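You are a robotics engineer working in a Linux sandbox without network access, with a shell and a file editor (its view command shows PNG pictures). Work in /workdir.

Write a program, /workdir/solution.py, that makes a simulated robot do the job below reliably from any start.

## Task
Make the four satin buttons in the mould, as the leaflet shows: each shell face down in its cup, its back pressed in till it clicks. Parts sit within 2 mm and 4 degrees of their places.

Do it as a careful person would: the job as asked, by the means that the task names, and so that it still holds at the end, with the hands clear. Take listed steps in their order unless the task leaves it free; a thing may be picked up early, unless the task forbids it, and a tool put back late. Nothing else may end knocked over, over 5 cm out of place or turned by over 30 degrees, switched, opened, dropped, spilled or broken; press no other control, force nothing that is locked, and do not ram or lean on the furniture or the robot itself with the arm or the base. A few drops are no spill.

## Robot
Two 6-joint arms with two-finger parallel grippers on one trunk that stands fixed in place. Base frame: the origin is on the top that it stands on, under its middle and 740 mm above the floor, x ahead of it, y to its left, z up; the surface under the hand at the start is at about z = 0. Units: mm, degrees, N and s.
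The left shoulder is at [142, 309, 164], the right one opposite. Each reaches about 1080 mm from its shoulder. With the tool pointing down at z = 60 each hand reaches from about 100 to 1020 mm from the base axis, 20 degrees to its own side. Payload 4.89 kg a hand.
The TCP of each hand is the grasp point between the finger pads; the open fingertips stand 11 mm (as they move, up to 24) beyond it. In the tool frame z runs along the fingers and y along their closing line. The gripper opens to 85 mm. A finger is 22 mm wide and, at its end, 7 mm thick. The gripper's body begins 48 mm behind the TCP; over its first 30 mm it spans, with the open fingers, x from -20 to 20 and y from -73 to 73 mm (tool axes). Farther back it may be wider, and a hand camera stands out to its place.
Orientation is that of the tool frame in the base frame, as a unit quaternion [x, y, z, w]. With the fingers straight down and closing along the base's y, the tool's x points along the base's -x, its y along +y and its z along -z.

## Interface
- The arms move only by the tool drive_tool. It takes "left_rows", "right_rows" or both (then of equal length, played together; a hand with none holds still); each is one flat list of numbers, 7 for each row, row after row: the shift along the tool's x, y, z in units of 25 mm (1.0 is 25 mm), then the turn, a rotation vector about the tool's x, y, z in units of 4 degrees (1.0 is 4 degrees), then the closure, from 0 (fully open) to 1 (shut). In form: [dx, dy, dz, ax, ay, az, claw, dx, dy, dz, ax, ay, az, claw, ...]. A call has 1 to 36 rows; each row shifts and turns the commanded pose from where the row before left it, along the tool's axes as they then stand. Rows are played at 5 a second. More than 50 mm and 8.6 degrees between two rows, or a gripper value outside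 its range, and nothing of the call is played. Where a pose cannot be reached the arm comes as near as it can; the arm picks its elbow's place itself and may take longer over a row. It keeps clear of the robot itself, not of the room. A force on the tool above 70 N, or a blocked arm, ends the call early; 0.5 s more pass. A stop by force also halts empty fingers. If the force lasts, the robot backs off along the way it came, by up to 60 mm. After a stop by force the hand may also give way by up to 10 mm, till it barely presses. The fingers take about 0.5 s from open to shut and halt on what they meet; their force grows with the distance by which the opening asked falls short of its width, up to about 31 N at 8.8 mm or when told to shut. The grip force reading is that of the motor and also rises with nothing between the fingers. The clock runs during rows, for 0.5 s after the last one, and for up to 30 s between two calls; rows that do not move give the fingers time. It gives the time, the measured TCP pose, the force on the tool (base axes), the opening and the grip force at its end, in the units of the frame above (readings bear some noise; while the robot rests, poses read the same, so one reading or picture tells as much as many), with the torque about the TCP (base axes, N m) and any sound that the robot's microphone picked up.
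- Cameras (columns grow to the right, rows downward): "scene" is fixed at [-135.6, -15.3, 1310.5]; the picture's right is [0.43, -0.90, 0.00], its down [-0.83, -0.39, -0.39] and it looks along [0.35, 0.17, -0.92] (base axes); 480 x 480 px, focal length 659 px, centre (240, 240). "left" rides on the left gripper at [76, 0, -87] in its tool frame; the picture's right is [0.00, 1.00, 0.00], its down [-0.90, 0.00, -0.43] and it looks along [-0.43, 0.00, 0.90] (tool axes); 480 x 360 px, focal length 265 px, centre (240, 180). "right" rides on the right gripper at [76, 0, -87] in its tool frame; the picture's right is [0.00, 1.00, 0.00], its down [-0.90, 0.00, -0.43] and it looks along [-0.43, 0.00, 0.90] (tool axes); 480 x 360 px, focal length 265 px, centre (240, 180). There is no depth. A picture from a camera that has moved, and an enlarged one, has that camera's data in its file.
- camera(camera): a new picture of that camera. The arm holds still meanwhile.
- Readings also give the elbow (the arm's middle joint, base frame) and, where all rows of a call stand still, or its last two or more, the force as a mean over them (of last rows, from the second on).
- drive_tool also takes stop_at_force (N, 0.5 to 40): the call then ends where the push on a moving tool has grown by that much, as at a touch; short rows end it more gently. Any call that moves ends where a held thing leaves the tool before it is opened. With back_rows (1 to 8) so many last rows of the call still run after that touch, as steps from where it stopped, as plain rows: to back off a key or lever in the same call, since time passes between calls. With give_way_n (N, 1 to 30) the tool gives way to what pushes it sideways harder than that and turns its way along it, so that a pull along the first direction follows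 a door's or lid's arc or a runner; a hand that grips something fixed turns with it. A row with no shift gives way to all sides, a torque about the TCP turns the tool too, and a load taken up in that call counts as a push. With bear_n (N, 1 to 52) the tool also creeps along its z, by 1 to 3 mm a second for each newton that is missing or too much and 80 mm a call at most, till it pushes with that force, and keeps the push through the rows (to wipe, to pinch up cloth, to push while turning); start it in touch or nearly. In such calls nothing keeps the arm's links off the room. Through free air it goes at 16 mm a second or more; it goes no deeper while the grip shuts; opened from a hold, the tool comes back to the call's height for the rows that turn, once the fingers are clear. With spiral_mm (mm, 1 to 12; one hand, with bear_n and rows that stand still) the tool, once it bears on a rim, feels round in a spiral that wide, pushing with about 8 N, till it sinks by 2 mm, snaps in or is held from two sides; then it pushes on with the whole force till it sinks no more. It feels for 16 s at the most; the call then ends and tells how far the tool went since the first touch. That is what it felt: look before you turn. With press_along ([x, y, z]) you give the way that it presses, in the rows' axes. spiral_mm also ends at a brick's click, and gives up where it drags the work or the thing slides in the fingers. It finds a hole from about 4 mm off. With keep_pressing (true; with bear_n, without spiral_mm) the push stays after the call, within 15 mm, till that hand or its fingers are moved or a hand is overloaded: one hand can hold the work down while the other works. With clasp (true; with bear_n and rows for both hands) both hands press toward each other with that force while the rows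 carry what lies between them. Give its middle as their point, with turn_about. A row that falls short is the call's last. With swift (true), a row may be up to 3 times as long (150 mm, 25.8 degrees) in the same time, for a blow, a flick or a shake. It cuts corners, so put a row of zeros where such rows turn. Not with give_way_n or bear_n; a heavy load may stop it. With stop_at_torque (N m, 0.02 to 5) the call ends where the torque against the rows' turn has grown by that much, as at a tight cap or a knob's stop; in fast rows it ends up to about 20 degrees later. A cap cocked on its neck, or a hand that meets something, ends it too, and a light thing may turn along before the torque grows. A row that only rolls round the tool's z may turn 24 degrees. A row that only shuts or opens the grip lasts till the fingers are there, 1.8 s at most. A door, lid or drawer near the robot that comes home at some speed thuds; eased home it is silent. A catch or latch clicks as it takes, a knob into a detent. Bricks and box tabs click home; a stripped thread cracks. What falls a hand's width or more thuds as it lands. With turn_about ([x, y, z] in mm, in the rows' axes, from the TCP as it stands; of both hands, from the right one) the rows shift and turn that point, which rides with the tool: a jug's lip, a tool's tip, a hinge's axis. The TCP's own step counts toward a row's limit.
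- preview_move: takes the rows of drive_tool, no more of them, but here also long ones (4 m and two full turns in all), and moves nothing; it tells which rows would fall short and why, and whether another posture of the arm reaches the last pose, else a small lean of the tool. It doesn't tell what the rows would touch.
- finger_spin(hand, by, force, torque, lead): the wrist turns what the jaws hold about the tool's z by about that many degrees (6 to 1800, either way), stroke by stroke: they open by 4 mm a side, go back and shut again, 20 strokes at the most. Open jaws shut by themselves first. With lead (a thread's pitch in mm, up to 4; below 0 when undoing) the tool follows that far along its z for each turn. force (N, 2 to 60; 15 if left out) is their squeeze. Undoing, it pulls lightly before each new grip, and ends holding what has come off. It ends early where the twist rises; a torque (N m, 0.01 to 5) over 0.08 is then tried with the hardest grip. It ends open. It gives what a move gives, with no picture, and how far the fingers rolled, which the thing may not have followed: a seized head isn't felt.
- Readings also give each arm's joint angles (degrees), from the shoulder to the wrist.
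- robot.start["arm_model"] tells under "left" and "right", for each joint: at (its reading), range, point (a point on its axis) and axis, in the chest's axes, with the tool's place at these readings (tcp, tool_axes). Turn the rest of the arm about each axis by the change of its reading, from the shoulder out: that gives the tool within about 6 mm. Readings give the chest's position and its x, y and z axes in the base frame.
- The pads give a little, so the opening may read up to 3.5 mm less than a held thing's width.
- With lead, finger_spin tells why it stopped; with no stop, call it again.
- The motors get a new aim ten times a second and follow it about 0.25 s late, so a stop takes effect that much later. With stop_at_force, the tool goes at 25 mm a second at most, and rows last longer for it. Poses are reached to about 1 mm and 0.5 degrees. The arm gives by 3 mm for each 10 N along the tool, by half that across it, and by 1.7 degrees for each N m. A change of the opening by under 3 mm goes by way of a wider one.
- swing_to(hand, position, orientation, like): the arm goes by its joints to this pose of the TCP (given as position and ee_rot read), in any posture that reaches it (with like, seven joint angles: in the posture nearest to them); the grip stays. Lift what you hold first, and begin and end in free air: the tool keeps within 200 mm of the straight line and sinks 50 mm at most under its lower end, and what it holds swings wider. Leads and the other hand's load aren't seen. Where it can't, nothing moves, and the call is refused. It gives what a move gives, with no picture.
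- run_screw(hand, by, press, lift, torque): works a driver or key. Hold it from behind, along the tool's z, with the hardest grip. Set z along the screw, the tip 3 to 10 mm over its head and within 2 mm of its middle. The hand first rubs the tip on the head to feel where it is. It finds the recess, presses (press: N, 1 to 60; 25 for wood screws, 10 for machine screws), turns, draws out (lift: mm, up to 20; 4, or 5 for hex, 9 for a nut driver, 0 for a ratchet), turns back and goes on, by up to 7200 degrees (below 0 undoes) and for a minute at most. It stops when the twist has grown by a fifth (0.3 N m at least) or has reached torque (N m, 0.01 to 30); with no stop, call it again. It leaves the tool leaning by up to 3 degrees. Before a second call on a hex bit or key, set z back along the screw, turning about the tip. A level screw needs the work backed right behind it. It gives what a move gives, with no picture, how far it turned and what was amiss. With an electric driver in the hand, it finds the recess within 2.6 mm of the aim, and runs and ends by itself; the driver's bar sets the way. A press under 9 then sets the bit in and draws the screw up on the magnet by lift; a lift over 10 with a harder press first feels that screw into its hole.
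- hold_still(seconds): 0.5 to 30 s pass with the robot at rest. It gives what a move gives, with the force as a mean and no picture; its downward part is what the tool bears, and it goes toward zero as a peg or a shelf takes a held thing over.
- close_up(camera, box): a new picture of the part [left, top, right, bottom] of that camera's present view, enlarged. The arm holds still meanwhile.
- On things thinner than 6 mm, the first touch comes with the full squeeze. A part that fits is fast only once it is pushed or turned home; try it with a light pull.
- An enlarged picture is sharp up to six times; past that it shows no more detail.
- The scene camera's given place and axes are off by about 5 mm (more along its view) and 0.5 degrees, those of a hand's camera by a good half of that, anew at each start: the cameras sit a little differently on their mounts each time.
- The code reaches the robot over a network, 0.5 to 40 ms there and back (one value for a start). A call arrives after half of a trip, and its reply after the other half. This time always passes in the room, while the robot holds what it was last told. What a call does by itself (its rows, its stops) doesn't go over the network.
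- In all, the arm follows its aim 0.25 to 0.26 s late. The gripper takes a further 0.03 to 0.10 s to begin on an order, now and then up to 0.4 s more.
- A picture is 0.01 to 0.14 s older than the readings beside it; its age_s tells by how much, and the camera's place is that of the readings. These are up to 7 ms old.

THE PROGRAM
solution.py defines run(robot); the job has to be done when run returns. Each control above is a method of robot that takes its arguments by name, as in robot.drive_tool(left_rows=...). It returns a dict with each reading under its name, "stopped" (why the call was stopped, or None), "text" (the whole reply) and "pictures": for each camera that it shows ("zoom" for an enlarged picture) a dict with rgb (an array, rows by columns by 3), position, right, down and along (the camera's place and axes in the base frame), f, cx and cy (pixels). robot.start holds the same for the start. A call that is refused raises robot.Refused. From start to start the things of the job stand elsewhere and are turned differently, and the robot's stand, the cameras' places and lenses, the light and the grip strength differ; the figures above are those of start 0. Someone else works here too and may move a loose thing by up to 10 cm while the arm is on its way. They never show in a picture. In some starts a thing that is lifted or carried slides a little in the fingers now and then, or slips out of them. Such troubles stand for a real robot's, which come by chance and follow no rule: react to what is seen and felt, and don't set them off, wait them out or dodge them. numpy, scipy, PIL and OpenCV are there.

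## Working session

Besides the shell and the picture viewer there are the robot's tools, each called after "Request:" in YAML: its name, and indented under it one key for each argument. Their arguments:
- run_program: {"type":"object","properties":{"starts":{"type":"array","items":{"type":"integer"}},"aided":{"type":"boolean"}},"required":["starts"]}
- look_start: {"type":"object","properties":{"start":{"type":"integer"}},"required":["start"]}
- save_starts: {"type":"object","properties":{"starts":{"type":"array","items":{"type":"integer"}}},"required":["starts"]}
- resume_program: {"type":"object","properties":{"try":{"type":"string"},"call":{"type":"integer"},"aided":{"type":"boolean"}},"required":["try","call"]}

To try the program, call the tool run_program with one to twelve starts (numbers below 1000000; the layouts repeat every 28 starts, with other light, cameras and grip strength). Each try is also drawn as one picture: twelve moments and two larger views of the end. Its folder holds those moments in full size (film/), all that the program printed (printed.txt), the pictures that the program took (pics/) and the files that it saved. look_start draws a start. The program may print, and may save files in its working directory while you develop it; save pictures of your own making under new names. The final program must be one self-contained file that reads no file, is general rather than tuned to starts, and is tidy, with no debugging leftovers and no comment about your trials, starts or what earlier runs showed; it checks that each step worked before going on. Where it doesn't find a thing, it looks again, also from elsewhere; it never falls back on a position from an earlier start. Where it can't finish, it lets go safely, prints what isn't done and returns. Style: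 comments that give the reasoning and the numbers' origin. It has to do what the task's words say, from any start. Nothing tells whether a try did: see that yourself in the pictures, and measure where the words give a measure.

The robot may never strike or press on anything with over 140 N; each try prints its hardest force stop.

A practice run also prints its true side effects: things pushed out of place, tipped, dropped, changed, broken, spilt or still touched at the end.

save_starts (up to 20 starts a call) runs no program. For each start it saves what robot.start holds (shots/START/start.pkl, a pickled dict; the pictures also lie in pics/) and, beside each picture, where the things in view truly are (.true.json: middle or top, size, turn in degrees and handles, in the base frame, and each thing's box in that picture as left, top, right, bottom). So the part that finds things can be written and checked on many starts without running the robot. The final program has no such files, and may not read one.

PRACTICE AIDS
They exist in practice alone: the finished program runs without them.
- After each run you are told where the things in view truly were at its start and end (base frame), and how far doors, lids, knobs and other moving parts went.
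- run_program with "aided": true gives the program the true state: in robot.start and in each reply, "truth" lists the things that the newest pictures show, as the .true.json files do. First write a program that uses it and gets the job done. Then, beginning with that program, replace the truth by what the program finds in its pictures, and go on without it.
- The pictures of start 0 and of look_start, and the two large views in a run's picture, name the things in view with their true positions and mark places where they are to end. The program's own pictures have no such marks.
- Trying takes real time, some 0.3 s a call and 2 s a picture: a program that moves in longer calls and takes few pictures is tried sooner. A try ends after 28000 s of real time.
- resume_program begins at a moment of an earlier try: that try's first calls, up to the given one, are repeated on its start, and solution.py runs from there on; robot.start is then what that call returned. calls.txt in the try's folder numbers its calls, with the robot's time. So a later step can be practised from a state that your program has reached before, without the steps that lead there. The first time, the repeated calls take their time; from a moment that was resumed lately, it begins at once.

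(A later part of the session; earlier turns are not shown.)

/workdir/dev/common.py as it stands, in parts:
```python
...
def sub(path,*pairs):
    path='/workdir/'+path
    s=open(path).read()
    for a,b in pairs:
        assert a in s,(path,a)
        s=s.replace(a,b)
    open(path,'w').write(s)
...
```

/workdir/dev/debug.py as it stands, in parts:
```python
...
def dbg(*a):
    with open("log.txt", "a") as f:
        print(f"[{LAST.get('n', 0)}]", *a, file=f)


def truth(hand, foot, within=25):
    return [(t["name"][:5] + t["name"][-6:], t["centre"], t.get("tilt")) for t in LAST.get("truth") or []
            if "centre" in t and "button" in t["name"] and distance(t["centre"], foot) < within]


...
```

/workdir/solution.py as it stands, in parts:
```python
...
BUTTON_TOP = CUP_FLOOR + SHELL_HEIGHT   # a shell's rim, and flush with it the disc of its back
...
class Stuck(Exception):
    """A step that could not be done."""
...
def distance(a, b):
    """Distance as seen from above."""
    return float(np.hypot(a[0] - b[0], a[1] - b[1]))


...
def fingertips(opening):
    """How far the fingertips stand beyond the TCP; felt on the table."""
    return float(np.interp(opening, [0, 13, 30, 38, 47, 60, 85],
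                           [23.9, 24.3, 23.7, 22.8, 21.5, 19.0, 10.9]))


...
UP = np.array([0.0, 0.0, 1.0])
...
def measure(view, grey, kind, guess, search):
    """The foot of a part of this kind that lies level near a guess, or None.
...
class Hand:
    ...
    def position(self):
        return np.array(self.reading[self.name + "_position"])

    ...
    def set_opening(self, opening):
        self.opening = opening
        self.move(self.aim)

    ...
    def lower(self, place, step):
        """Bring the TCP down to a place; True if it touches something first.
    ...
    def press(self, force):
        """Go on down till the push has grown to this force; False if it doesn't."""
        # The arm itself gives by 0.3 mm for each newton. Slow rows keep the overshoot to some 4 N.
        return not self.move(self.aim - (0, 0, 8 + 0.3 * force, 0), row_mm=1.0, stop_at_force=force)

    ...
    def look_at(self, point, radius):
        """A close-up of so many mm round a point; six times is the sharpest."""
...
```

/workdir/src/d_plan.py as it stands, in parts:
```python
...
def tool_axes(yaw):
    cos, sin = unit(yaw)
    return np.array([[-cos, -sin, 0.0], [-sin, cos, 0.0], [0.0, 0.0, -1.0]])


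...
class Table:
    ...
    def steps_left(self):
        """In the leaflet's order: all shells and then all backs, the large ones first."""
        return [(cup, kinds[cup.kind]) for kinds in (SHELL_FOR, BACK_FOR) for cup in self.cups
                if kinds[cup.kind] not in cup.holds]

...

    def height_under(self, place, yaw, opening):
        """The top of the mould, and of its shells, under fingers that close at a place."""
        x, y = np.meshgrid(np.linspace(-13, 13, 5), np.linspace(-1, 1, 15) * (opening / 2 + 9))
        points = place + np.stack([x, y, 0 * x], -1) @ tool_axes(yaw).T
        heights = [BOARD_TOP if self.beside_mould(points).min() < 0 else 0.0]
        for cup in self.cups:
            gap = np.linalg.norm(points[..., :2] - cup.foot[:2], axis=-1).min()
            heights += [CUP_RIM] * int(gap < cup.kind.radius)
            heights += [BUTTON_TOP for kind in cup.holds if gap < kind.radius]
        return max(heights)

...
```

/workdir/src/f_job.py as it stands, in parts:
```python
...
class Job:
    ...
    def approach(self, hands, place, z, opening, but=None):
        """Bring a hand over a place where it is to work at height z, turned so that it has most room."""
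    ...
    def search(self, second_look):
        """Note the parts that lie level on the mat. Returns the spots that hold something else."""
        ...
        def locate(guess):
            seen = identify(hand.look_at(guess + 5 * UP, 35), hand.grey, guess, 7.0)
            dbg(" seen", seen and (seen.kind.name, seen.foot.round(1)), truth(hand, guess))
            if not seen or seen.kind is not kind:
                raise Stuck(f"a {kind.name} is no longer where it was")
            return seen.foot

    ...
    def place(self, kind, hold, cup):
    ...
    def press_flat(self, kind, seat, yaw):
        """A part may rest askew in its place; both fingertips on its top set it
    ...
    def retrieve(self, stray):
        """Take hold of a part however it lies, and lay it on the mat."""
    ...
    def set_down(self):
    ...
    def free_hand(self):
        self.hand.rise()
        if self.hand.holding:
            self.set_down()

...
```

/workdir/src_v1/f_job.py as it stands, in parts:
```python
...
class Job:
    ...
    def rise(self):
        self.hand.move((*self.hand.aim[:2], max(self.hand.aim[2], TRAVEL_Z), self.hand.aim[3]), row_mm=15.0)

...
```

```bash
cd /workdir; cat src/f_job.py; cat dev/debug.py dev/drops.py dev/build.sh
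```

```text
# --- The job -----------------------------------------------------------------

MIDDLE = np.array([290.0, 100.0])       # of the work area
SURVEY_Z = 340.0                        # the fingertips are then 50 mm over the leaflet
PARKING = {"left": 150.0, "right": -10.0}   # bearings from their bases that leave the other arm its room
TRIES = 6                               # in a row that get no further, before giving up


class Job:
    """One hand works at a time, while the other is parked."""

    def __init__(self, robot):
        self.robot = robot
        self.hands = [Hand(robot, name) for name in ("right", "left")]
        self.table = Table({hand.name: hand.arm for hand in self.hands})
        self.hand = None

    # Moving about.

    def swing(self, hand, place, yaw):
        """Go round the arm's base to a place, over everything."""
        base = hand.arm.base[:2]
        ends = [(np.linalg.norm(at - base), bearing(at - base), turn)
                for at, turn in ((hand.aim[:2], hand.aim[3]), (place, yaw))]
        way = [(*base + reach * unit(angle), HIGH_Z, turn) for reach, angle, turn in np.linspace(*ends, 9)]
        if not hand.move(*way):
            raise Stuck(f"the {hand.name} arm was stopped on its way")

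    def park(self, hand):
        self.swing(hand, hand.arm.base[:2] + 480 * unit(PARKING[hand.name]), PARKING[hand.name])

    def withdraw(self):
        if not self.go(*MIDDLE, HIGH_Z, self.hand.arm.heading(MIDDLE)):
            raise Stuck(f"the {self.hand.name} arm has no clear way up")

    def use(self, hand):
        if hand is not self.hand:
            if self.hand:
                self.withdraw()
                self.park(self.hand)
            self.swing(hand, MIDDLE, hand.arm.heading(MIDDLE))
            self.hand = hand
        if self.table.cups and not hand.calibrated:
            self.calibrate()

    def go(self, *goal):
        """False, and no move, if there is no clear way."""
        hand = self.hand
        way = self.table.route(hand.arm, hand.aim, np.array(goal, float), hand.opening)
        if not way or not hand.can_follow(*way):
            return False
        hand.travel(*way)
        return True

    def approach(self, hands, place, z, opening, but=None):
        """Bring a hand over a place where it is to work at height z, turned so that it has most room."""
        options = []
        for hand in hands:
            for yaw in hand.arm.yaws(place):
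                poses = np.array([(*place[:2], height, yaw) for height in (z(yaw), TRAVEL_Z)])
                room = self.table.way_clearance(hand.arm, poses, opening, but)
                # More than 12 mm to spare isn't worth a turn, nor a little more a change of hands.
                effort = abs(yaw - hand.aim[3]) / 100 if hand is self.hand else 8.0
                if room > 0:
                    options.append((effort + z(yaw) - min(room, 12.0), hand, yaw))
        for _, hand, yaw in sorted(options, key=lambda option: option[0]):
            self.use(hand)
            if not hand.holding:
                hand.opening = opening
            if self.go(*place[:2], TRAVEL_Z, yaw):
                dbg(" approach", hand.name, round(yaw))
                return hand, yaw
        raise Stuck(f"no hand has room at {np.round(place[:2])}")

    # Looking.

    def overviews(self, second_look):
        """Pictures of the work area, taken as they are asked for. Three along the
        table cover it; a second look is across it, outward and then inward."""
        side = self.hand.arm.side
        poses = [(0, side * y, -90 * side) for y in (234, -6, -246)]
        if second_look:
            poses = [(-20, -200, 0), (-20, 200, 0), (60, 200, -180 * side), (60, -200, -180 * side)]
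        for x, y, yaw in poses:
            if self.go(*MIDDLE + (x, y), SURVEY_Z, yaw):
                yield self.hand.look()

    def look_down(self, place):
        """A close-up from nearly straight above, where a thing's height matters
        little and the fingers hide nothing; None if the hand can't get there."""
        hand = self.hand
        for yaw in sorted(hand.arm.yaws(place), key=lambda yaw: abs(yaw - hand.aim[3])):
            pose = np.array([*place[:2] + 45 * unit(yaw), 110.0, yaw])
            if self.table.clearance(hand.arm, pose[None], hand.opening)[0] > 0 and self.go(*pose):
                return hand.look_at(place, 55)
        return None

    def survey(self):
        hand, table, views = self.hand, self.table, []
        for second_look in (False, True):
            views += self.overviews(second_look)
            hand.grey = grey_of(views)
            cups, table.leaflet = find_cups(views, hand.grey), find_leaflet(views, hand.grey)
            if cups and table.leaflet:
                table.cups = cups
                return
        raise Stuck("the mould or the leaflet was not found")

    def calibrate(self):
        hand, views = self.hand, []
        middle, heading = self.table.mould()
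        ahead = hand.arm.heading(middle)
        across = ahead + (heading - ahead) % 180 - 90
        for heights in ((200.0, TRAVEL_Z), (160.0, 110.0)):
            for yaw, z in itertools.product((across, across - 180 * np.sign(across - ahead)), heights):
                # With the fingers just past the row, the camera has all four cups.
                if self.go(*middle + 25 * unit(yaw), z, yaw):
                    views.append(hand.look())
            found = calibrate(views, self.table.cups, hand.mount)
            if found:
                hand.mount, hand.calibrated, hand.grey = found[0], True, grey_of(views)
                for cup, foot in zip(self.table.cups, found[1]):
                    cup.foot = foot
                return
        raise Stuck("the cups could not be measured")

    def search(self, second_look):
        """Note the parts that lie level on the mat. Returns the spots that hold something else."""
        hand, table, odd = self.hand, self.table, []
        for view in self.overviews(second_look):
            for spot in round_spots(view, hand.grey, 0.5 if second_look else 0.6):
                known = any(distance(spot, part.foot) < 15 for part in table.parts)
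                on_mould = table.beside_mould(view.on_plane(view.pixels(spot), BOARD_TOP)) < 0
                if known or on_mould or table.leaflet.hides(view, spot):
                    continue
                part = identify(hand.look_at(spot + 5 * UP, 35), hand.grey, spot, 6.0)
                dbg("spot", spot[:2], part and (part.kind.name, part.foot.round(1)))
                if part and part.kind in table.missing():
                    table.parts.append(part)
                elif all(distance(spot, other) > 20 for other in odd):
                    odd.append(spot)
                if not table.missing():
                    return []
        return odd

    def find_stray(self, odd):
        """The likeliest place of a missing part that lies on the mould or askew, or None."""
        hand, table, matches = self.hand, self.table, []
        for place in [cup.foot + 10 * UP for cup in table.cups] + [spot + 10 * UP for spot in odd[:4]]:
            view = self.look_down(place)
            if view:
                self.note_if_empty(view)
                matches += [(*best_match(view, hand.grey, kind, place, table.all_parts()), kind)
                            for kind in set(table.missing())]
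        dbg("matches", [(round(m[0], 2), m[1][:2].round(), m[2].name) for m in matches])
        score, place, kind = max(matches, key=lambda match: match[0], default=(0.0, None, None))
        return Thing(kind, place) if score > 0.4 else None

    def note_if_empty(self, view):
        for cup in self.table.cups:
            if is_empty(view, self.hand.grey, cup):
                cup.holds.clear()

    def take_stock(self):
        """Find all loose parts anew, and lay a stray one on the mat."""
        table = self.table
        table.parts.clear()
        for second_look in (False, True):
            odd = self.search(second_look)
            stray = self.find_stray(odd) if table.missing() else None
            if stray:
                self.retrieve(stray)
                self.search(False)
            if not table.missing():
                return

    # Handling.

    def pick(self, kind):
        """Take a part from the mat. Returns where its foot then is, in the tool frame."""
        part = next((part for part in self.table.parts if part.kind is kind), None)
        if not part:
            raise Stuck(f"no {kind.name} was found")
        grip_z = kind.tip_height + fingertips(kind.width)
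        dbg("pick", kind.name, part.foot.round(1))
        hand, yaw = self.approach(self.hands, part.foot, lambda yaw: grip_z, kind.width + 14, part)
        self.table.parts.remove(part)

        def locate(guess):
            seen = identify(hand.look_at(guess + 5 * UP, 35), hand.grey, guess, 7.0)
            dbg(" seen", seen and (seen.kind.name, seen.foot.round(1)), truth(hand, guess))
            if not seen or seen.kind is not kind:
                raise Stuck(f"a {kind.name} is no longer where it was")
            return seen.foot

        # The last look is from where the fingertips are just higher than any part.
        foot = locate(part.foot)
        hand.travel((*foot[:2], grip_z + 17, yaw), row_mm=10.0)
        foot = locate(foot)
        if hand.lower(np.append(foot[:2], grip_z), 4.0):
            raise Stuck(f"the fingers met something beside a {kind.name}")
        hand.set_opening(kind.grip)
        if abs(hand.width - kind.width) > 2.5:
            hand.release(kind.width + 14)
            raise Stuck(f"the fingers missed a {kind.name}")
        # The fingers centre it between them.
        hold = (foot - hand.position) @ hand.axes * (1, 0, 1)
        hand.rise()
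        return hold

    def place(self, kind, hold, cup):
        seat = np.append(cup.foot[:2], kind.seat)
        hand, yaw = self.approach([self.hand], seat, lambda yaw: kind.seat + hold[2], kind.width + 8)
        # From 12 mm up even a part that has slid in the fingers is clear of the rim.
        hand.travel((*(seat - hand.axes @ hold + 12 * UP), yaw), row_mm=8.0)
        if not hand.holding:
            raise Stuck(f"a {kind.name} slipped out of the fingers")
        held = hand.position + hand.axes @ hold
        if kind in SHELLS:
            # A shell shows well between the fingers. They hide too much of a back.
            foot = measure(hand.look_at(held + 7 * UP, 30), hand.grey, kind, held, 5.0)
            dbg(" hold", hold.round(1), "fit", foot is not None and ((foot - held) @ hand.axes).round(1), "w", hand.width, held_truth(hand, kind, hold))
            hold = hold if foot is None else (foot - hand.position) @ hand.axes
        else: hand.look_at(held + 7 * UP, 30); dbg(" hold", hold.round(1), "w", hand.width, held_truth(hand, kind, hold))

        target = seat - hand.axes @ hold
        hand.clicked = False
        hand.lower(target - 2 * UP, 2.0)
        dbg(" down", (hand.position - target).round(1), hand.clicked, hand.width)
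        if hand.holding and not hand.clicked:
            # A shell is 4 mm from home when the fingertips reach the rim. A back
            # that has missed the shell's mouth rests on its rim, also 4 mm up.
            short = hand.position[2] - target[2]
            if not -1.5 < short < (7.0 if kind in SHELLS else 3.3):
                raise Stuck(f"a {kind.name} did not go into its place")
        if hand.holding and kind in BACKS:
            hand.press(kind.press_force)
            dbg(" pressed", (hand.position - target).round(1), hand.clicked)
        hand.release(kind.width + 8)

        self.press_flat(kind, seat, yaw)
        if kind in BACKS and not hand.clicked:
            raise Stuck(f"a {kind.name} did not click")
        hand.rise()
        foot = measure(hand.look_at(seat + 7 * UP, 35), hand.grey, kind, seat, 3.0)
        dbg(" placed", foot is not None and (foot - seat)[:2].round(1), truth(hand, seat))
        cup.holds.append(kind)

    def press_flat(self, kind, seat, yaw):
        """A part may rest askew in its place; both fingertips on its top set it
        level. The height at which they end, good to 0.3 mm, tells that it is home."""
        hand = self.hand
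        home = np.append(seat[:2], BUTTON_TOP + fingertips(kind.press_opening))
        hand.travel((*home + 6 * UP, yaw), row_mm=10.0)
        hand.set_opening(kind.press_opening)
        if hand.holding:
            raise Stuck(f"a {kind.name} clings to the fingers")
        hand.lower(home, 2.0)
        for _ in range(3):
            if hand.position[2] > home[2] + 4.5:    # they would press on something else
                break
            hand.press(kind.press_force)
            dbg(" flat", kind.name, round(hand.position[2] - home[2], 1), hand.clicked, hand.push)
            if abs(hand.position[2] - home[2]) < 0.6:
                return
        raise Stuck(f"a {kind.name} does not lie flat in its place")

    def retrieve(self, stray):
        """Take hold of a part however it lies, and lay it on the mat."""
        opening = 2 * stray.kind.radius + 16

        def lowest(yaw):
            # The fingers must close over the cups, which are fixed, and over what they hold.
            return self.table.height_under(stray.foot, yaw, opening) + 1.0 + fingertips(0.0)

        dbg("retrieve", stray.kind.name, stray.foot.round(1), truth(self.hand, stray.foot))
        hand, yaw = self.approach(self.hands, stray.foot, lowest, opening)
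        if hand.lower(np.append(stray.foot[:2], lowest(yaw)), 4.0):
            # The fingertips come forward as they close.
            hand.travel(hand.aim + (0, 0, 1.0 + fingertips(0.0) - fingertips(opening), 0))
        hand.set_opening(0.0)
        dbg(" gripped", hand.width, round(hand.position[2] - fingertips(hand.width), 1))
        if not hand.holding or not hand.move(hand.aim + (0, 0, 8, 0), row_mm=2.0, stop_at_force=8.0):
            hand.release(opening)
            raise Stuck(f"a stray {stray.kind.name} could not be taken")
        hand.rise()
        self.set_down()

    def bare_place(self):
        """A bare patch of mat beside the mould."""
        hand, table = self.hand, self.table
        middle, heading = table.mould()
        places = [np.append(middle + along * unit(heading) + aside * unit(heading + 90), 0.0)
                  for along in range(-120, 121, 40) for aside in (-130, -85, 85, 130)]
        for place in sorted(places, key=lambda place: distance(place, hand.aim)):
            if table.leaflet.gap(place) > 90 and all(distance(place, part.foot) > 55 for part in table.parts):
                view = self.look_down(place)
                if view and is_bare(view, hand.grey, place):
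                    return place
        raise Stuck("there is no room to set a part down")

    def set_down(self):
        place = self.bare_place()
        floor = fingertips(0.0) + 1.0
        hand, yaw = self.approach([self.hand], place, lambda yaw: floor, self.hand.width + 12)
        for _ in range(3):
            hand.lower(np.append(place[:2], floor), 4.0)
            hand.release(hand.width + 12)
            # Shutting the fingers over it shakes off what clings to them, or shows it.
            hand.travel((*place[:2], floor + 22, yaw), row_mm=10.0)
            hand.set_opening(0.0)
            if not hand.holding:
                break
        hand.rise()
        hand.look(); dbg(" set down", place, truth(hand, place, 40))

    def free_hand(self):
        self.hand.rise()
        if self.hand.holding:
            self.set_down()

    # The whole of it.

    def inspect(self):
        """A last look at each button."""
        for cup in self.table.cups:
            kind, view = BACK_FOR[cup.kind], self.look_down(cup.foot + 10 * UP)
            if not view:
                continue
            foot = measure(view, self.hand.grey, kind, np.append(cup.foot[:2], kind.seat), 4.0)
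            dbg("final", foot is not None and (foot - cup.foot)[:2].round(1), truth(self.hand, cup.foot))
            if foot is None or distance(foot, cup.foot) > 2.0:
                self.note_if_empty(view)
                raise Stuck("a button does not show in its place")

    def attempt(self):
        """Do what is left of the job."""
        if self.hand:
            self.free_hand()
        else:
            for hand in self.hands:
                hand.travel((*hand.aim[:2], HIGH_Z, hand.aim[3]))
            self.park(self.hands[1])
            self.use(self.hands[0])
        if not self.table.cups:
            self.survey()
        if not self.hand.calibrated:
            self.calibrate()
        self.take_stock()
        for cup, kind in self.table.steps_left():
            self.place(kind, self.pick(kind), cup)
        self.inspect()

    def work(self):
        """Returns what kept the job from being done, or None."""
        tries, fewest_left = 0, np.inf
        while True:
            try:
                return self.attempt()
            except (Stuck, self.robot.Refused) as trouble:
                print("Trouble:", trouble)
                self.hand.look(); dbg("TROUBLE", trouble, self.hand.pose.round(1), self.hand.width, [t for t in truth(self.hand, self.hand.position, 200) if t[2] or t[1][2] > 8])
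                left = len(self.table.steps_left()) if self.table.cups else np.inf
                tries, fewest_left = 1 if left < fewest_left else tries + 1, min(left, fewest_left)
                if tries >= TRIES:
                    return trouble

    def leave(self):
        try:
            self.free_hand()
            self.withdraw()
        except (Stuck, self.robot.Refused) as trouble:
            print("Could not withdraw:", trouble)


def run(robot):
    job = Job(robot)
    trouble = job.work()
    if job.hand:
        job.leave()
    if trouble:
        left = [kind.name for _, kind in job.table.steps_left()]
        print(f"Not done, because {trouble}. Still to go in: {', '.join(left) or 'not known'}.")
    else:
        print("Four buttons are made.")




LAST = {}


def dbg(*a):
    with open("log.txt", "a") as f:
        print(f"[{LAST.get('n', 0)}]", *a, file=f)


def truth(hand, foot, within=25):
    return [(t["name"][:5] + t["name"][-6:], t["centre"], t.get("tilt")) for t in LAST.get("truth") or []
            if "centre" in t and "button" in t["name"] and distance(t["centre"], foot) < within]


def held_truth(hand, kind, hold):
    """True middle of the held part, from where it is thought to be, in tool axes."""
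    middle = hand.position + hand.axes @ hold + (5.5 if kind in SHELLS else 7) * UP
    found = [t for t in LAST.get("truth") or [] if "centre" in t and t["name"].startswith(kind.name[:5])
             and t["name"].endswith(kind.name[-4:])]
    t = min(found, key=lambda t: np.linalg.norm(t["centre"] - middle), default=None)
    return t and ("true", ((t["centre"] - middle) @ hand.axes).round(1).tolist(), t.get("tilt"))


class Spy:
    def __init__(self, robot):
        self.robot, self.start, self.Refused = robot, robot.start, robot.Refused

    def __getattr__(self, name):
        def call(**k):
            reply = getattr(self.robot, name)(**k)
            LAST["n"] = LAST.get("n", 0) + 1
            if reply.get("pictures"):
                LAST["truth"], LAST["fresh"] = reply.get("truth"), True
            with open("moves.txt", "a") as f:
                side = "left" if "left_rows" in k else "right"
                extra = [l[:160] for l in reply["text"].splitlines() if not l.startswith(("left", "right", "chest", "time_s"))]
                print(LAST["n"], name, len(k.get(side + "_rows", [])) // 7, *[reply.get(side + q) for q in ("_position", "_wrist_force", "_grip_width", "_grasp_force")], reply.get("time_s"), extra, file=f)
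            return reply
        return call


plain_view = Hand.view


def spy_view(self, picture):
    view = plain_view(self, picture)
    if LAST.get("fresh"):
        LAST["fresh"] = False
        import pickle
        with open("views.pkl", "ab") as f:
            pickle.dump((LAST["n"], self.name, view.gripper, self.mount, self.grey, LAST.get("truth"),
                         {k: v for k, v in picture.items() if k != "rgb"},
                         cv2.imencode(".jpg", picture["rgb"], [cv2.IMWRITE_JPEG_QUALITY, 97, cv2.IMWRITE_JPEG_SAMPLING_FACTOR, cv2.IMWRITE_JPEG_SAMPLING_FACTOR_444])[1]), f)
    return view


Hand.view = spy_view
plain_run = run


def run(robot):
    plain_run(Spy(robot))


import random
RNG = random.Random()
plain_place = Job.place
DROPPED = set()


def dropping_place(self, kind, hold, cup):
    if (kind, id(cup)) not in DROPPED or RNG.random() < DROP_AGAIN:
        DROPPED.add((kind, id(cup)))
        hand = self.hand
        goal = np.array([*cup.foot[:2], TRAVEL_Z, hand.aim[3]])
        mode = RNG.choice(["path", "path", "over", "low"])
        rows = hand.rows(hand.aim, goal)
        n = len(rows)
        rows += [[0.0] * 6 + [closure_for(hand.opening)]] * 3
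        k = RNG.randrange(max(n - 2, 0), n + 1) if mode == "path" else 99
        for row in range(k, len(rows)):
            rows[row] = rows[row][:6] + [closure_for(kind.width + 6)]
        hand.play(rows); hand.aim = goal
        if mode == "low":
            hand.move(hand.aim - (RNG.uniform(-3, 3), RNG.uniform(-3, 3), RNG.uniform(5, 15), 0))
        hand.set_opening(kind.width + 6); hand.move(hand.aim + (0, 0, 25, 0)); hand.set_opening(kind.grip)
        hand.look()
        placed = [p for p in self.table.all_parts() if p.kind is kind]
        ts = [t for t in LAST.get("truth") or [] if t["name"].startswith(kind.name[:5]) and t["name"].endswith(kind.name[-4:])
              and all(distance(t["centre"], p.foot) > 6 or t["centre"][2] > p.foot[2] + 10 for p in placed)]
        dbg("DROP", kind.name, mode, [((np.array(t["centre"]) - (*cup.foot[:2], 0)).round().tolist(), t["tilt"]) for t in ts])
        raise Stuck("practice drop")
    plain_place(self, kind, hold, cup)


DROP_AGAIN = 0.0
Job.place = dropping_place
cd /workdir; cat src/[a-f]_*.py dev/debug.py > solution.py; python3 -c "import solution"
```

```bash
cd /workdir; sh dev/build.sh; ls runs | tail -12; ls runs/028_start84; grep -h -E "retrieve|gripped|DROP|approach" runs/028_start84/log.txt | cut -c1-230 | head -70
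```

```text
023_start79
024_start76
025_start79
026_start76
027_start75
027_start76
027_start79
027_start82
028_start83
028_start84
028_start85
028_start86
calls.txt
film
film.png
log.txt
moves.txt
pics
printed.txt
solution.py
views.pkl
[42]  approach right 117
[58] DROP large shell low [([3.0, 0.0, 25.0], 7)]
[92] retrieve large shell [313.  211.5  26. ] [('large shell', [313.0, 211.0, 25.0], 7)]
[94]  approach right 72
[102]  gripped 12.9 30.8
[109]  approach right 65
[133]  approach right 89
[145]  approach right 87
[164]  approach right 80
[179] DROP large shell low [([2.0, -3.0, 25.0], 8)]
[213] retrieve large shell [311.9 142.1  26. ] []
[215]  approach right 68
[223]  gripped 16.4 30.7
[230]  approach right 65
[253]  approach right 65
[265]  approach right 69
[283]  approach right 65
[298] DROP small shell path [([-26.0, -33.0, 24.0], 13)]
[334] retrieve small shell [283.9  54.4  26. ] [('small shell', [284.0, 55.0, 24.0], 13)]
[336]  approach right 65
[344]  gripped 0.0 26.9
[384] retrieve small shell [267.  66.  10.] [('small shell', [268.0, 66.0, 14.0], 63)]
[386]  approach right 67
[396]  gripped 10.8 16.7
[403]  approach right 64
[438]  approach right 92
[449]  approach right 95
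[468]  approach right 10
[483] DROP small shell path [([22.0, 81.0, 22.0], 0)]
[509] retrieve small shell [331.9 114.1  26. ] [('small shell', [332.0, 114.0, 22.0], 0)]
[511]  approach right 80
[518]  gripped 0.1 29.7
[548] retrieve small shell [331.9 114.1  26. ] [('small shell', [332.0, 114.0, 22.0], 0)]
[550]  approach right 80
[557]  gripped 0.0 29.2
[591] retrieve small shell [331.9 114.1  26. ] [('small shell', [332.0, 114.0, 22.0], 0)]
[593]  approach right 80
[600]  gripped 0.0 29.9
[633] retrieve small shell [331.9 114.1  26. ] [('small shell', [332.0, 114.0, 22.0], 0)]
[635]  approach right 80
[642]  gripped 0.1 29.9
[679] retrieve small shell [331.9 114.1  26. ] [('small shell', [332.0, 114.0, 22.0], 0)]
[681]  approach right 65
[688]  gripped 0.2 30.1
```

```bash
cd /workdir; grep -h -E " flat| pressed| down" runs/028_start86/log.txt | cut -c1-200; cat dev/stat.py; cat dev/common.py
```

```text
[134]  set down [225.06271356 152.17981884   0.        ] [('large shell', [225.0, 152.0, 6.0], 0)]
[163]  down [0.2 0.3 4. ] False 37.6
[171]  flat large shell -0.0 False 0.9
[261]  set down [225.04982949 112.17982092   0.        ] [('large shell', [225.0, 105.0, 6.0], 0)]
[289]  down [0.2 0.3 4.2] False 37.9
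[297]  flat large shell 0.1 False 0.4
[380]  set down [225.02406136  32.17982507   0.        ] [('small shell', [224.0, 32.0, 6.0], 0)]
[405]  down [-0.  -0.4  4.4] False 28.9
[413]  flat small shell 0.0 False 1.4
[496]  set down [225.01117729  -7.82017286   0.        ] [('small shell', [222.0, 8.0, 6.0], 0)]
[521]  down [-0.4 -0.6  4.6] False 28.7
[529]  flat small shell 0.0 False 1.9
[621]  set down [225.03694542  72.17982299   0.        ] [('largen back', [227.0, 72.0, 7.0], 0)]
[652]  down [-0.3 -0.1 -0.1] True 11.3
[653]  pressed [ 0.2  0.1 -0.9] True
[661]  flat large back -0.1 True 1.4
[752]  set down [225.04982949 112.17982092   0.        ] [('largen back', [225.0, 112.0, 7.0], 0)]
[782]  down [-0.1 -0.1  0.4] True 11.7
[783]  pressed [ 0.5  0.1 -0.9] True
[791]  flat large back 0.1 True 3.5
[868]  set down [225.02406136  32.17982507   0.        ] [('smalln back', [225.0, 33.0, 7.0], 0)]
[894]  down [ 0.2 -0.4  0.4] True 12.1
[895]  pressed [ 0.4 -0.2 -2. ] True
[903]  flat small back 0.1 True 3.2
[978]  set down [225.01117729  -7.82017286   0.        ] [('smalln back', [225.0, -8.0, 7.0], 0)]
[1004]  down [0.3 0.  0.5] True 11.4
[1005]  pressed [ 0.6  0.2 -1.6] True
[1013]  flat small back 0.1 True 2.4
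from common import *
import ast
pat=sys.argv[1]
rel=[];pl=[];dn={'s':[],'b':[]};fl=[];holds={}
for d in sorted(glob.glob(f'/workdir/runs/{pat}*')):
    if not os.path.exists(d+'/log.txt'): continue
    run=os.path.basename(d); kind=None; snaps=0; notes=[]
    for n,ev,l in events(run):
        nums=lambda t:[float(x) for x in re.findall(r'-?\d+\.?\d*',t)]
        if ev=='pick': kind=' '.join(l.split()[2:4]); 
        if ev=='pick' and 'left' in l: notes.append(l.strip()[:100])
        if ev=='released' and kind.endswith('shell'): rel.append(nums(l)[-1])
        if ev=='placed':
            t=ast.literal_eval(l[l.index('[(',5):]) if '[(' in l else []
            pl.append((kind,max([x[2] for x in t],default=-1),np.hypot(*nums(l)[1:3]),nums(l)[3]))
        if ev=='down': dn[kind[6]].append(nums(l)[1:4])
        if ev=='flat': fl.append(nums(l)[1])
        if ev=='hold' and 'true' in l:
            t=nums(l[l.index('true'):]); holds.setdefault((kind,l.split()[2]),[]).append(t+nums(l[l.index('fit'):])[:4])
            if np.abs(t[:3]).max()>1.8 or t[3]>5: notes.append(l.strip()[:170])
        if ev in('TROUBLE','STOPPED'): notes.append(l.strip()[:200])
    snaps=open(d+'/moves.txt').read().count('snap')
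    print(run,'snaps',snaps, open(d+'/printed.txt').read()[:200].replace('\n',' | '))
    for x in notes: print('    ',x)
if len(sys.argv)>2:
    print('shell tilt on release',np.bincount(np.int_(rel)))
    for k in sorted({p[0] for p in pl}):
        a=np.array([p[1:] for p in pl if p[0]==k]); print(k,'tilt',np.bincount(np.int_(a[:,0])+1)[1:],'offset max',a[:,1].max().round(2),'share min',a[:,2].min())
    for k,a in dn.items(): a=np.array(a); print('down',k,'xy rms',np.sqrt((a[:,:2]**2).sum(1).mean()).round(2),'max',np.hypot(*a[:,:2].T).max().round(1),'z',np.sort(a[:,2]))
    print('flat',np.sort(fl))
    for k,a in sorted(holds.items()): a=np.array(a); print(k,'mean',a.mean(0).round(1),'sd',a.std(0).round(1))
import sys,glob,json,pickle,os,re
sys.path.insert(0,'/workdir/dev'); sys.path.insert(0,'/workdir')
import numpy as np
from vis import load
def truth(s):
    out={}
    for t in (s%28,s%28+28):
        for f in glob.glob(f'/workdir/shots/{t}/pics/*.true.json'):
            for e in json.load(open(f))['things']:
                if 'centre' in e: out[(e['name'],tuple(e['centre']))]=e
    return list(out.values())
def leaflet_truth(s):
    return [e for e in truth(s) if e['name']=='leaflet' and abs(e['centre'][1])<400 and e['size'][2]<280][0]
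KN={'large satin button shell':'large shell','small satin button shell':'small shell','large button back':'large back','small button back':'small back'}
def parts_truth(s):
    return [(KN[e['name']],np.array(e['centre'][:2])) for e in truth(s) if e['name'] in KN]
import importlib, cv2
def core(parts='abcde'):
    src=''.join(open(f).read() for p in parts for f in sorted(glob.glob(f'/workdir/src/{p}_*.py')))
    open('/workdir/dev/core.py','w').write(src)
    import core as C
    return C
def mkview(C,f,width=85.,mount=np.zeros(6)):
    p=load(f) if isinstance(f,str) else f
    A=np.column_stack([p['right'],p['down'],p['along']])
    N=np.column_stack([[0,1,0],[-.9027,0,-.4302],[-.4302,0,.9027]])
    R=A@N.T
    return C.View(p,(p['position']-R@[76,0,-86.5],R,width),mount)
def shots(run):
    """call number (as in log.txt) -> picture file"""
    d=glob.glob(f'/workdir/runs/{run}*')[0]
    ns=[int(l.split()[0]) for l in open(d+'/moves.txt') if l.split()[1] in ('camera','close_up')]
    fs=[f for f in sorted(glob.glob(d+'/pics/*.png'),key=lambda f:int(os.path.basename(f).split('_')[0])) if not os.path.basename(f).startswith('000')]
    return dict(zip(ns,fs))
def overlay(C,v,kind,foot,s=1,text=''):
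    im=cv2.resize(v.picture['rgb'],None,fx=s,fy=s,interpolation=cv2.INTER_CUBIC)
    if kind is not None:
        pts,_=C.edge_points(v,kind,foot); pts=pts[v.shows(foot+pts)]
        for u,w in v.pixels(foot+pts): cv2.circle(im,(int(u*16*s-8),int(w*16*s-8)),14,(255,0,0),-1,cv2.LINE_AA,4)
    cv2.putText(im,text,(3,14),0,0.5,(255,255,0),1,cv2.LINE_AA)
    return im
def tile(ims,cols=3,out='/workdir/view/s.png',scale=1):
    from PIL import Image
    ims=[cv2.resize(i,(int(480*scale),int(360*scale)),interpolation=cv2.INTER_AREA) for i in ims]
    ims=ims+[np.zeros_like(ims[0])]*(-len(ims)%cols)
    Image.fromarray(np.vstack([np.hstack(ims[i:i+cols]) for i in range(0,len(ims),cols)])).save(out)

def views(C,run):
    """call number -> View (with .truth, .grey, .hand)"""
    out={}
    with open(glob.glob(f'/workdir/runs/{run}*')[0]+'/views.pkl','rb') as f:
        while True:
            try: n,name,gr,mount,grey,tr,pic,jpg=pickle.load(f)
            except EOFError: return out
            v=C.View({**pic,'rgb':cv2.imdecode(jpg,cv2.IMREAD_COLOR)},gr,mount); v.truth=tr; v.grey=grey; v.hand=name; v.mount=mount; out[n]=v
def sub(path,*pairs):
    path='/workdir/'+path
    s=open(path).read()
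    for a,b in pairs:
        assert a in s,(path,a)
        s=s.replace(a,b)
    open(path,'w').write(s)
def events(run):
    d=glob.glob(f'/workdir/runs/{run}*')[0]
    return [(int(m[1]),m[2],l) for l in open(d+'/log.txt') for m in [re.match(r'\[(\d+)\]\s+(\S+)',l)] if m]
```

```bash
cd /workdir; sed -n '88,104p' runs/028_start84/moves.txt | cut -c1-250; echo; sed -n '386,398p' runs/028_start84/moves.txt | cut -c1-250; echo;  sed -n '511,520p' runs/028_start84/moves.txt | cut -c1-250; grep -E "retrieve|gripped|DROP|TROUBLE" runs/028_start83/log.txt | cut -c1-200 | head -50
```

```text
88 drive_tool 4 [320.8, 77.2, 111.6] [0.0, 0.0, -0.5] 34.0 0.0 72.2 []
89 close_up 0 None None None None None ['2.14 times; it has an f, cx and cy of its own']
90 preview_move 1 None None None None None ['every row is in reach']
91 drive_tool 3 [324.3, 35.2, 109.4] [0.0, 0.3, 0.0] 34.0 0.1 73.3 []
92 close_up 0 None None None None None ['2.31 times; it has an f, cx and cy of its own']
93 preview_move 1 None None None None None ['every row is in reach']
94 drive_tool 6 [314.9, 211.2, 76.8] [-0.4, 0.8, 0.1] 53.1 0.0 75.1 []
95 drive_tool 3 [313.9, 211.6, 72.6] [-0.5, 0.0, 0.0] 53.1 0.0 76.2 []
96 drive_tool 3 [313.0, 211.5, 68.6] [-0.4, -0.4, -0.4] 53.1 0.1 77.4 []
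97 drive_tool 3 [313.0, 211.0, 64.6] [0.0, -0.4, -0.5] 53.1 0.1 78.5 []
98 drive_tool 3 [312.7, 211.2, 59.9] [-0.4, 0.4, -0.1] 53.1 0.0 79.6 []
99 drive_tool 3 [312.5, 210.9, 56.4] [-0.8, 0.1, -0.1] 53.1 0.1 80.7 []
100 drive_tool 3 [312.6, 212.2, 51.5] [0.5, 0.1, -0.4] 53.1 0.1 81.8 []
101 drive_tool 3 [313.6, 212.3, 49.2] [0.2, -0.7, 0.1] 53.1 0.1 83.0 []
102 drive_tool 3 [320.0, 211.3, 55.1] [16.9, -4.4, 10.6] 12.9 24.8 84.3 []
103 drive_tool 7 [319.0, 209.8, 61.5] [15.6, -9.1, 8.6] 10.4 24.5 86.2 []
104 drive_tool 4 [312.8, 211.8, 74.6] [-0.3, 0.4, -0.2] 8.4 24.8 87.5 []

386 drive_tool 4 [266.2, 65.8, 78.1] [-0.4, -0.1, -0.4] 45.3 0.0 326.5 []
387 drive_tool 3 [266.5, 65.7, 74.0] [0.0, 0.0, -0.5] 45.3 0.0 327.6 []
388 drive_tool 3 [266.7, 65.9, 68.7] [0.7, -0.1, 1.2] 45.3 0.0 328.7 []
389 drive_tool 3 [267.2, 65.9, 64.7] [1.3, -0.2, 0.6] 45.3 0.0 329.8 []
390 drive_tool 3 [266.4, 65.8, 60.9] [0.1, 0.1, -0.3] 45.3 0.0 330.9 []
391 drive_tool 3 [267.5, 66.0, 57.1] [0.2, 0.1, -0.8] 45.3 0.0 332.1 []
392 drive_tool 3 [267.7, 66.0, 52.9] [-0.4, -0.9, 0.1] 45.3 0.1 333.2 []
393 drive_tool 3 [266.9, 65.9, 48.6] [0.6, 0.4, -0.4] 45.3 0.1 334.3 []
394 drive_tool 3 [266.9, 65.8, 44.7] [-1.0, 0.3, 0.0] 45.3 0.0 335.4 []
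395 drive_tool 3 [266.8, 66.0, 40.6] [1.0, -0.8, 0.1] 45.3 0.1 336.6 []
396 drive_tool 3 [266.8, 66.0, 40.9] [0.4, -0.5, 0.9] 10.8 25.1 337.9 []
397 drive_tool 7 [266.9, 65.6, 48.6] [0.0, -0.4, 0.2] 10.8 24.7 339.8 []
398 drive_tool 4 [267.3, 65.9, 76.2] [-0.7, 0.1, -0.2] 10.8 24.9 341.1 []

511 drive_tool 4 [332.2, 114.0, 76.1] [0.2, 0.1, 0.2] 45.5 0.1 438.1 []
512 drive_tool 3 [332.0, 113.6, 72.7] [-0.1, -0.1, -0.1] 45.5 0.2 439.2 []
513 drive_tool 3 [332.0, 113.8, 68.4] [0.9, -0.5, -0.5] 45.5 0.1 440.3 []
514 drive_tool 3 [332.1, 113.6, 64.0] [-0.2, -0.1, 0.1] 45.5 0.0 441.4 []
515 drive_tool 3 [332.1, 113.6, 59.4] [-0.3, 0.8, -0.2] 45.5 0.0 442.5 []
516 drive_tool 3 [333.1, 113.7, 56.6] [-0.1, 0.0, 0.1] 45.5 0.0 443.6 []
517 drive_tool 3 [332.1, 113.6, 53.6] [-0.2, 0.2, -0.5] 45.5 0.1 444.8 []
518 drive_tool 3 [332.1, 113.6, 53.6] [0.9, -0.1, 0.2] 0.1 19.0 446.1 []
519 drive_tool 5 [332.1, 113.6, 53.6] [0.4, 0.7, -0.3] 3.9 0.1 447.6 []
520 drive_tool 3 [332.1, 113.6, 53.6] [0.4, 0.1, -0.9] 45.1 0.2 449.1 []
[58] DROP large shell low [([-0.0, 3.0, 25.0], 8)]
[59] TROUBLE practice drop [311.7 163.6  87.1  99.7] 33.7 [('large shell', [309.0, 164.0, 25.0], 8)]
[87] retrieve large shell [309.4 163.7  26. ] [('large shell', [309.0, 164.0, 25.0], 8)]
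[98]  gripped 38.5 25.4
[177] DROP large shell path [([-86.0, -22.0, 6.0], 0)]
[178] TROUBLE practice drop [310.8  96.8  99.5 131.8] 34.2 [('large shell', [310.0, 160.0, 24.0], 0)]
[239] DROP small shell path [([-0.0, 2.0, 25.0], 9)]
[240] TROUBLE practice drop [310.6  39.6 100.8  40.6] 25.4 [('large shell', [310.0, 96.0, 24.0], 0), ('large shell', [310.0, 160.0, 24.0], 0), ('small shell', [310.0, 40.0, 25.0], 9)]
[266] retrieve small shell [310.2  40.   26. ] [('small shell', [310.0, 40.0, 25.0], 9)]
[276]  gripped 28.9 24.1
[352] DROP small shell over [([2.0, 1.0, 25.0], 10)]
[353] TROUBLE practice drop [314.4 -16.7  99.5  98.8] 25.3 [('large shell', [310.0, 96.0, 24.0], 0), ('large shell', [310.0, 160.0, 24.0], 0), ('small shell', [313.0, -15.0, 25.0], 10), ('small shell'
[378] retrieve small shell [312.5 -15.2  26. ] [('small shell', [313.0, -15.0, 25.0], 10)]
[388]  gripped 30.0 25.4
[466] DROP large back low [([1.0, -1.0, 33.0], 0)]
[467] TROUBLE practice drop [309.2 158.6  86.4 105.4] 0.0 [('large shell', [310.0, 96.0, 24.0], 0), ('large shell', [310.0, 160.0, 24.0], 0), ('small shell', [310.0, -16.0, 24.0], 0), ('small shell', 
[491] retrieve large back [310.4 159.7  26. ] [('large shell', [310.0, 160.0, 24.0], 0), ('largen back', [310.0, 160.0, 33.0], 0)]
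[500]  gripped 12.0 30.3
[585] DROP large back low [([0.0, -0.0, 33.0], 0)]
[586] TROUBLE practice drop [310.6  92.9  94.9  86.6] 0.0 [('large shell', [310.0, 96.0, 24.0], 0), ('large shell', [310.0, 160.0, 24.0], 0), ('small shell', [310.0, -16.0, 24.0], 0), ('small shell', 
[609] retrieve large back [309.8  96.3  26. ] [('large shell', [310.0, 96.0, 24.0], 0), ('largen back', [310.0, 96.0, 33.0], 0)]
[619]  gripped 12.4 29.4
[654] TROUBLE a large back is no longer where it was [222.5  71.6  74.   86.9] 25.7 [('large shell', [310.0, 160.0, 24.0], 0), ('small shell', [310.0, -16.0, 24.0], 0), ('small shell', [310.0, 38.0, 2
[673] TROUBLE the fingers met something beside a large back [224.8  74.6  34.8  86.8] 25.7 [('large shell', [310.0, 160.0, 24.0], 0), ('small shell', [310.0, -16.0, 24.0], 0), ('small shell', [310.0, 
[687] TROUBLE a large back is no longer where it was [224.1  71.1  76.8  86.8] 25.7 [('large shell', [310.0, 160.0, 24.0], 0), ('small shell', [310.0, -16.0, 24.0], 0), ('small shell', [310.0, 38.0, 2
[705] TROUBLE the fingers met something beside a large back [225.5  73.6  34.9  86.5] 25.7 [('large shell', [310.0, 160.0, 24.0], 0), ('small shell', [310.0, -16.0, 24.0], 0), ('small shell', [310.0, 
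[725] TROUBLE the fingers met something beside a large back [225.6  74.2  35.   86.6] 25.7 [('large shell', [310.0, 160.0, 24.0], 0), ('small shell', [310.0, -16.0, 24.0], 0), ('small shell', [310.0, 
```

```bash
cd /workdir; grep -h " placed" runs/028*/log.txt | cut -c1-60; grep -h "final" runs/028*/log.txt | cut -c1-60
```

```text
[161]  placed [ 1.2 -1.4] [('large shell', [310.0, 160.0, 24
[221]  placed [-0.4 -1.2] [('large shell', [310.0, 96.0, 24.
[336]  placed [ 0.  -0.4] [('small shell', [310.0, 38.0, 24.
[448]  placed [-0.5 -0.3] [('small shell', [310.0, -16.0, 24
[567]  placed [ 0.5 -1.1] [('large shell', [310.0, 160.0, 24
[162]  placed [ 0.3 -0.5] [('large shell', [310.0, 210.0, 24
[281]  placed [ 0.5 -0.7] [('large shell', [310.0, 146.0, 24
[466]  placed [ 1. -0.] [('small shell', [310.0, 88.0, 24.0]
[152]  placed [-0.2 -0.8] [('large shell', [310.0, 210.0, 24
[270]  placed [-0.6 -1. ] [('large shell', [310.0, 146.0, 24
[409]  placed [0.4 0.2] [('small shell', [310.0, 88.0, 24.0]
[534]  placed [0.2 0.5] [('small shell', [310.0, 34.0, 24.0]
[658]  placed [0.6 0.7] [('large shell', [310.0, 210.0, 24.0
[173]  placed [-0.2 -0.9] [('large shell', [310.0, 160.0, 24
[299]  placed [ 0.9 -0.4] [('large shell', [310.0, 96.0, 24.
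[415]  placed [ 0.3 -0.7] [('small shell', [310.0, 38.0, 24.
[531]  placed [-0.  -0.8] [('small shell', [310.0, -16.0, 24
[663]  placed [-0.2 -1. ] [('large shell', [310.0, 160.0, 24
[793]  placed [ 0.3 -0.4] [('large shell', [310.0, 96.0, 24.
[905]  placed [ 0.5 -0.5] [('small shell', [310.0, 38.0, 24.
[1015]  placed [ 0.  -0.2] [('small shell', [310.0, -16.0, 2
[1018] final [ 0.3 -1.1] [('large shell', [310.0, 160.0, 24.
[1021] final [ 0.2 -0.4] [('large shell', [310.0, 96.0, 24.0
[1024] final [ 0.3 -0.5] [('small shell', [310.0, 38.0, 24.0
[1027] final [-0.2 -0.1] [('small shell', [310.0, -16.0, 24.
```

```bash
cd /workdir; cat > /tmp/e.py <<'EOF'
import sys; sys.path.insert(0,'/workdir/dev')
from common import sub
sub('src/d_plan.py',
('''    def height_under(self, place, yaw, opening):
        """The top of the mould, and of its shells, under fingers that close at a place."""
        x, y = np.meshgrid(np.linspace(-13, 13, 5), np.linspace(-1, 1, 15) * (opening / 2 + 9))
        points = place + np.stack([x, y, 0 * x], -1) @ tool_axes(yaw).T
''','''    def height_under(self, part, yaw, opening):
        """The top of the mould, and of its shells, under fingers that close on a part."""
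        swept = np.linspace(part.kind.radius - 3, opening / 2 + 9, 8)
        x, y = np.meshgrid(np.linspace(-13, 13, 7), np.append(swept, -swept))
        points = part.foot + np.stack([x, y, 0 * x], -1) @ tool_axes(yaw).T
'''))
sub('src/f_job.py',
('''        self.hand = None

    # Moving about.''','''        self.hand = None
        self.failed_yaws = []       # of the grips that came to nothing since the last good one

    # Moving about.'''),
('''                if room > 0:
                    options''','''                effort += 10 * sum(abs((yaw - other + 90) % 180 - 90) < 20 for other in self.failed_yaws)
                if room > 0:
                    options'''),
('''        """Find all loose parts anew, and lay a stray one on the mat."""
''','''        """Find all loose parts anew, and deal with one that has strayed."""
'''),
('''            if stray:
                self.retrieve(stray)
                self.search(False)
''','''            if stray and not self.settle(stray):
                self.retrieve(stray)
                self.search(False)
'''),
('''        foot = locate(foot)
        if hand.lower''','''        foot = locate(foot)
        self.failed_yaws.append(yaw)
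        if hand.lower'''),
('''        # The fingers centre it between them.
''','''        self.failed_yaws.clear()
        # The fingers centre it between them.
'''),
('''        hand.rise()
        foot = measure(hand.look_at(seat + 7 * UP, 35), hand.grey, kind, seat, 3.0)
        dbg(" placed", foot is not None and (foot - seat)[:2].round(1), truth(hand, seat))
        cup.holds.append(kind)
''','''        cup.holds.append(kind)
'''),
('''        hand.lower(home, 2.0)
        for _ in range(3):
            if hand.position[2] > home[2] + 4.5:    # they would press on something else
                break
            hand.press(kind.press_force)
            dbg(" flat", kind.name, round(hand.position[2] - home[2], 1), hand.clicked, hand.push)
            if abs(hand.position[2] - home[2]) < 0.6:
                return
        raise Stuck(f"a {kind.name} does not lie flat in its place")
''','''        hand.lower(home, 2.0)
        flat = False
        for _ in range(3):
            if flat or hand.position[2] > home[2] + 4.5:    # higher up they would press on something else
                break
            hand.press(kind.press_force)
            dbg(" flat", kind.name, round(hand.position[2] - home[2], 1), hand.clicked, hand.push)
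            flat = abs(hand.position[2] - home[2]) < 0.6
        hand.rise()
        foot = measure(hand.look_at(seat + 7 * UP, 35), hand.grey, kind, seat, 3.0)
        dbg(" placed", foot is not None and (foot - seat)[:2].round(1), truth(hand, seat))
        if not flat or foot is None:
            raise Stuck(f"a {kind.name} does not lie flat in its place")

    def settle(self, stray):
        """Press a part home if it has fallen into a cup that waits for it. True if that worked."""
        for cup, kind in self.table.steps_left():
            if kind is stray.kind and distance(cup.foot, stray.foot) < 5:
                dbg("settle", kind.name, stray.foot.round(1), truth(self.hand, stray.foot))
                seat = np.append(cup.foot[:2], kind.seat)
                z = BUTTON_TOP + fingertips(kind.press_opening)
                _, yaw = self.approach(self.hands, seat, lambda yaw: z, kind.width + 8)
                try:
                    self.press_flat(kind, seat, yaw)
                except Stuck as trouble:
                    print("Trouble:", trouble)
                    self.free_hand()
                    return False
                cup.holds.append(kind)
                return True
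        return False
'''),
('''height_under(stray.foot, yaw, opening)''','''height_under(stray, yaw, opening)'''),
('''        hand.set_opening(0.0)
        dbg(" gripped"''','''        self.failed_yaws.append(yaw)
        # Gently first: a hard squeeze turns a leaning shell on its edge.
        hand.set_opening(stray.kind.grip)
        if not hand.holding:
            hand.set_opening(0.0)
        dbg(" gripped"'''),
('''        hand.rise()
        self.set_down()

    def bare_place''','''        self.failed_yaws.clear()
        hand.rise()
        self.set_down()

    def bare_place'''),
)
EOF
python3 /tmp/e.py; sh dev/build.sh; cat src/[a-f]_*.py dev/debug.py dev/drops.py > solution.py; python3 -c "import solution"
```

```text
(no output)
```

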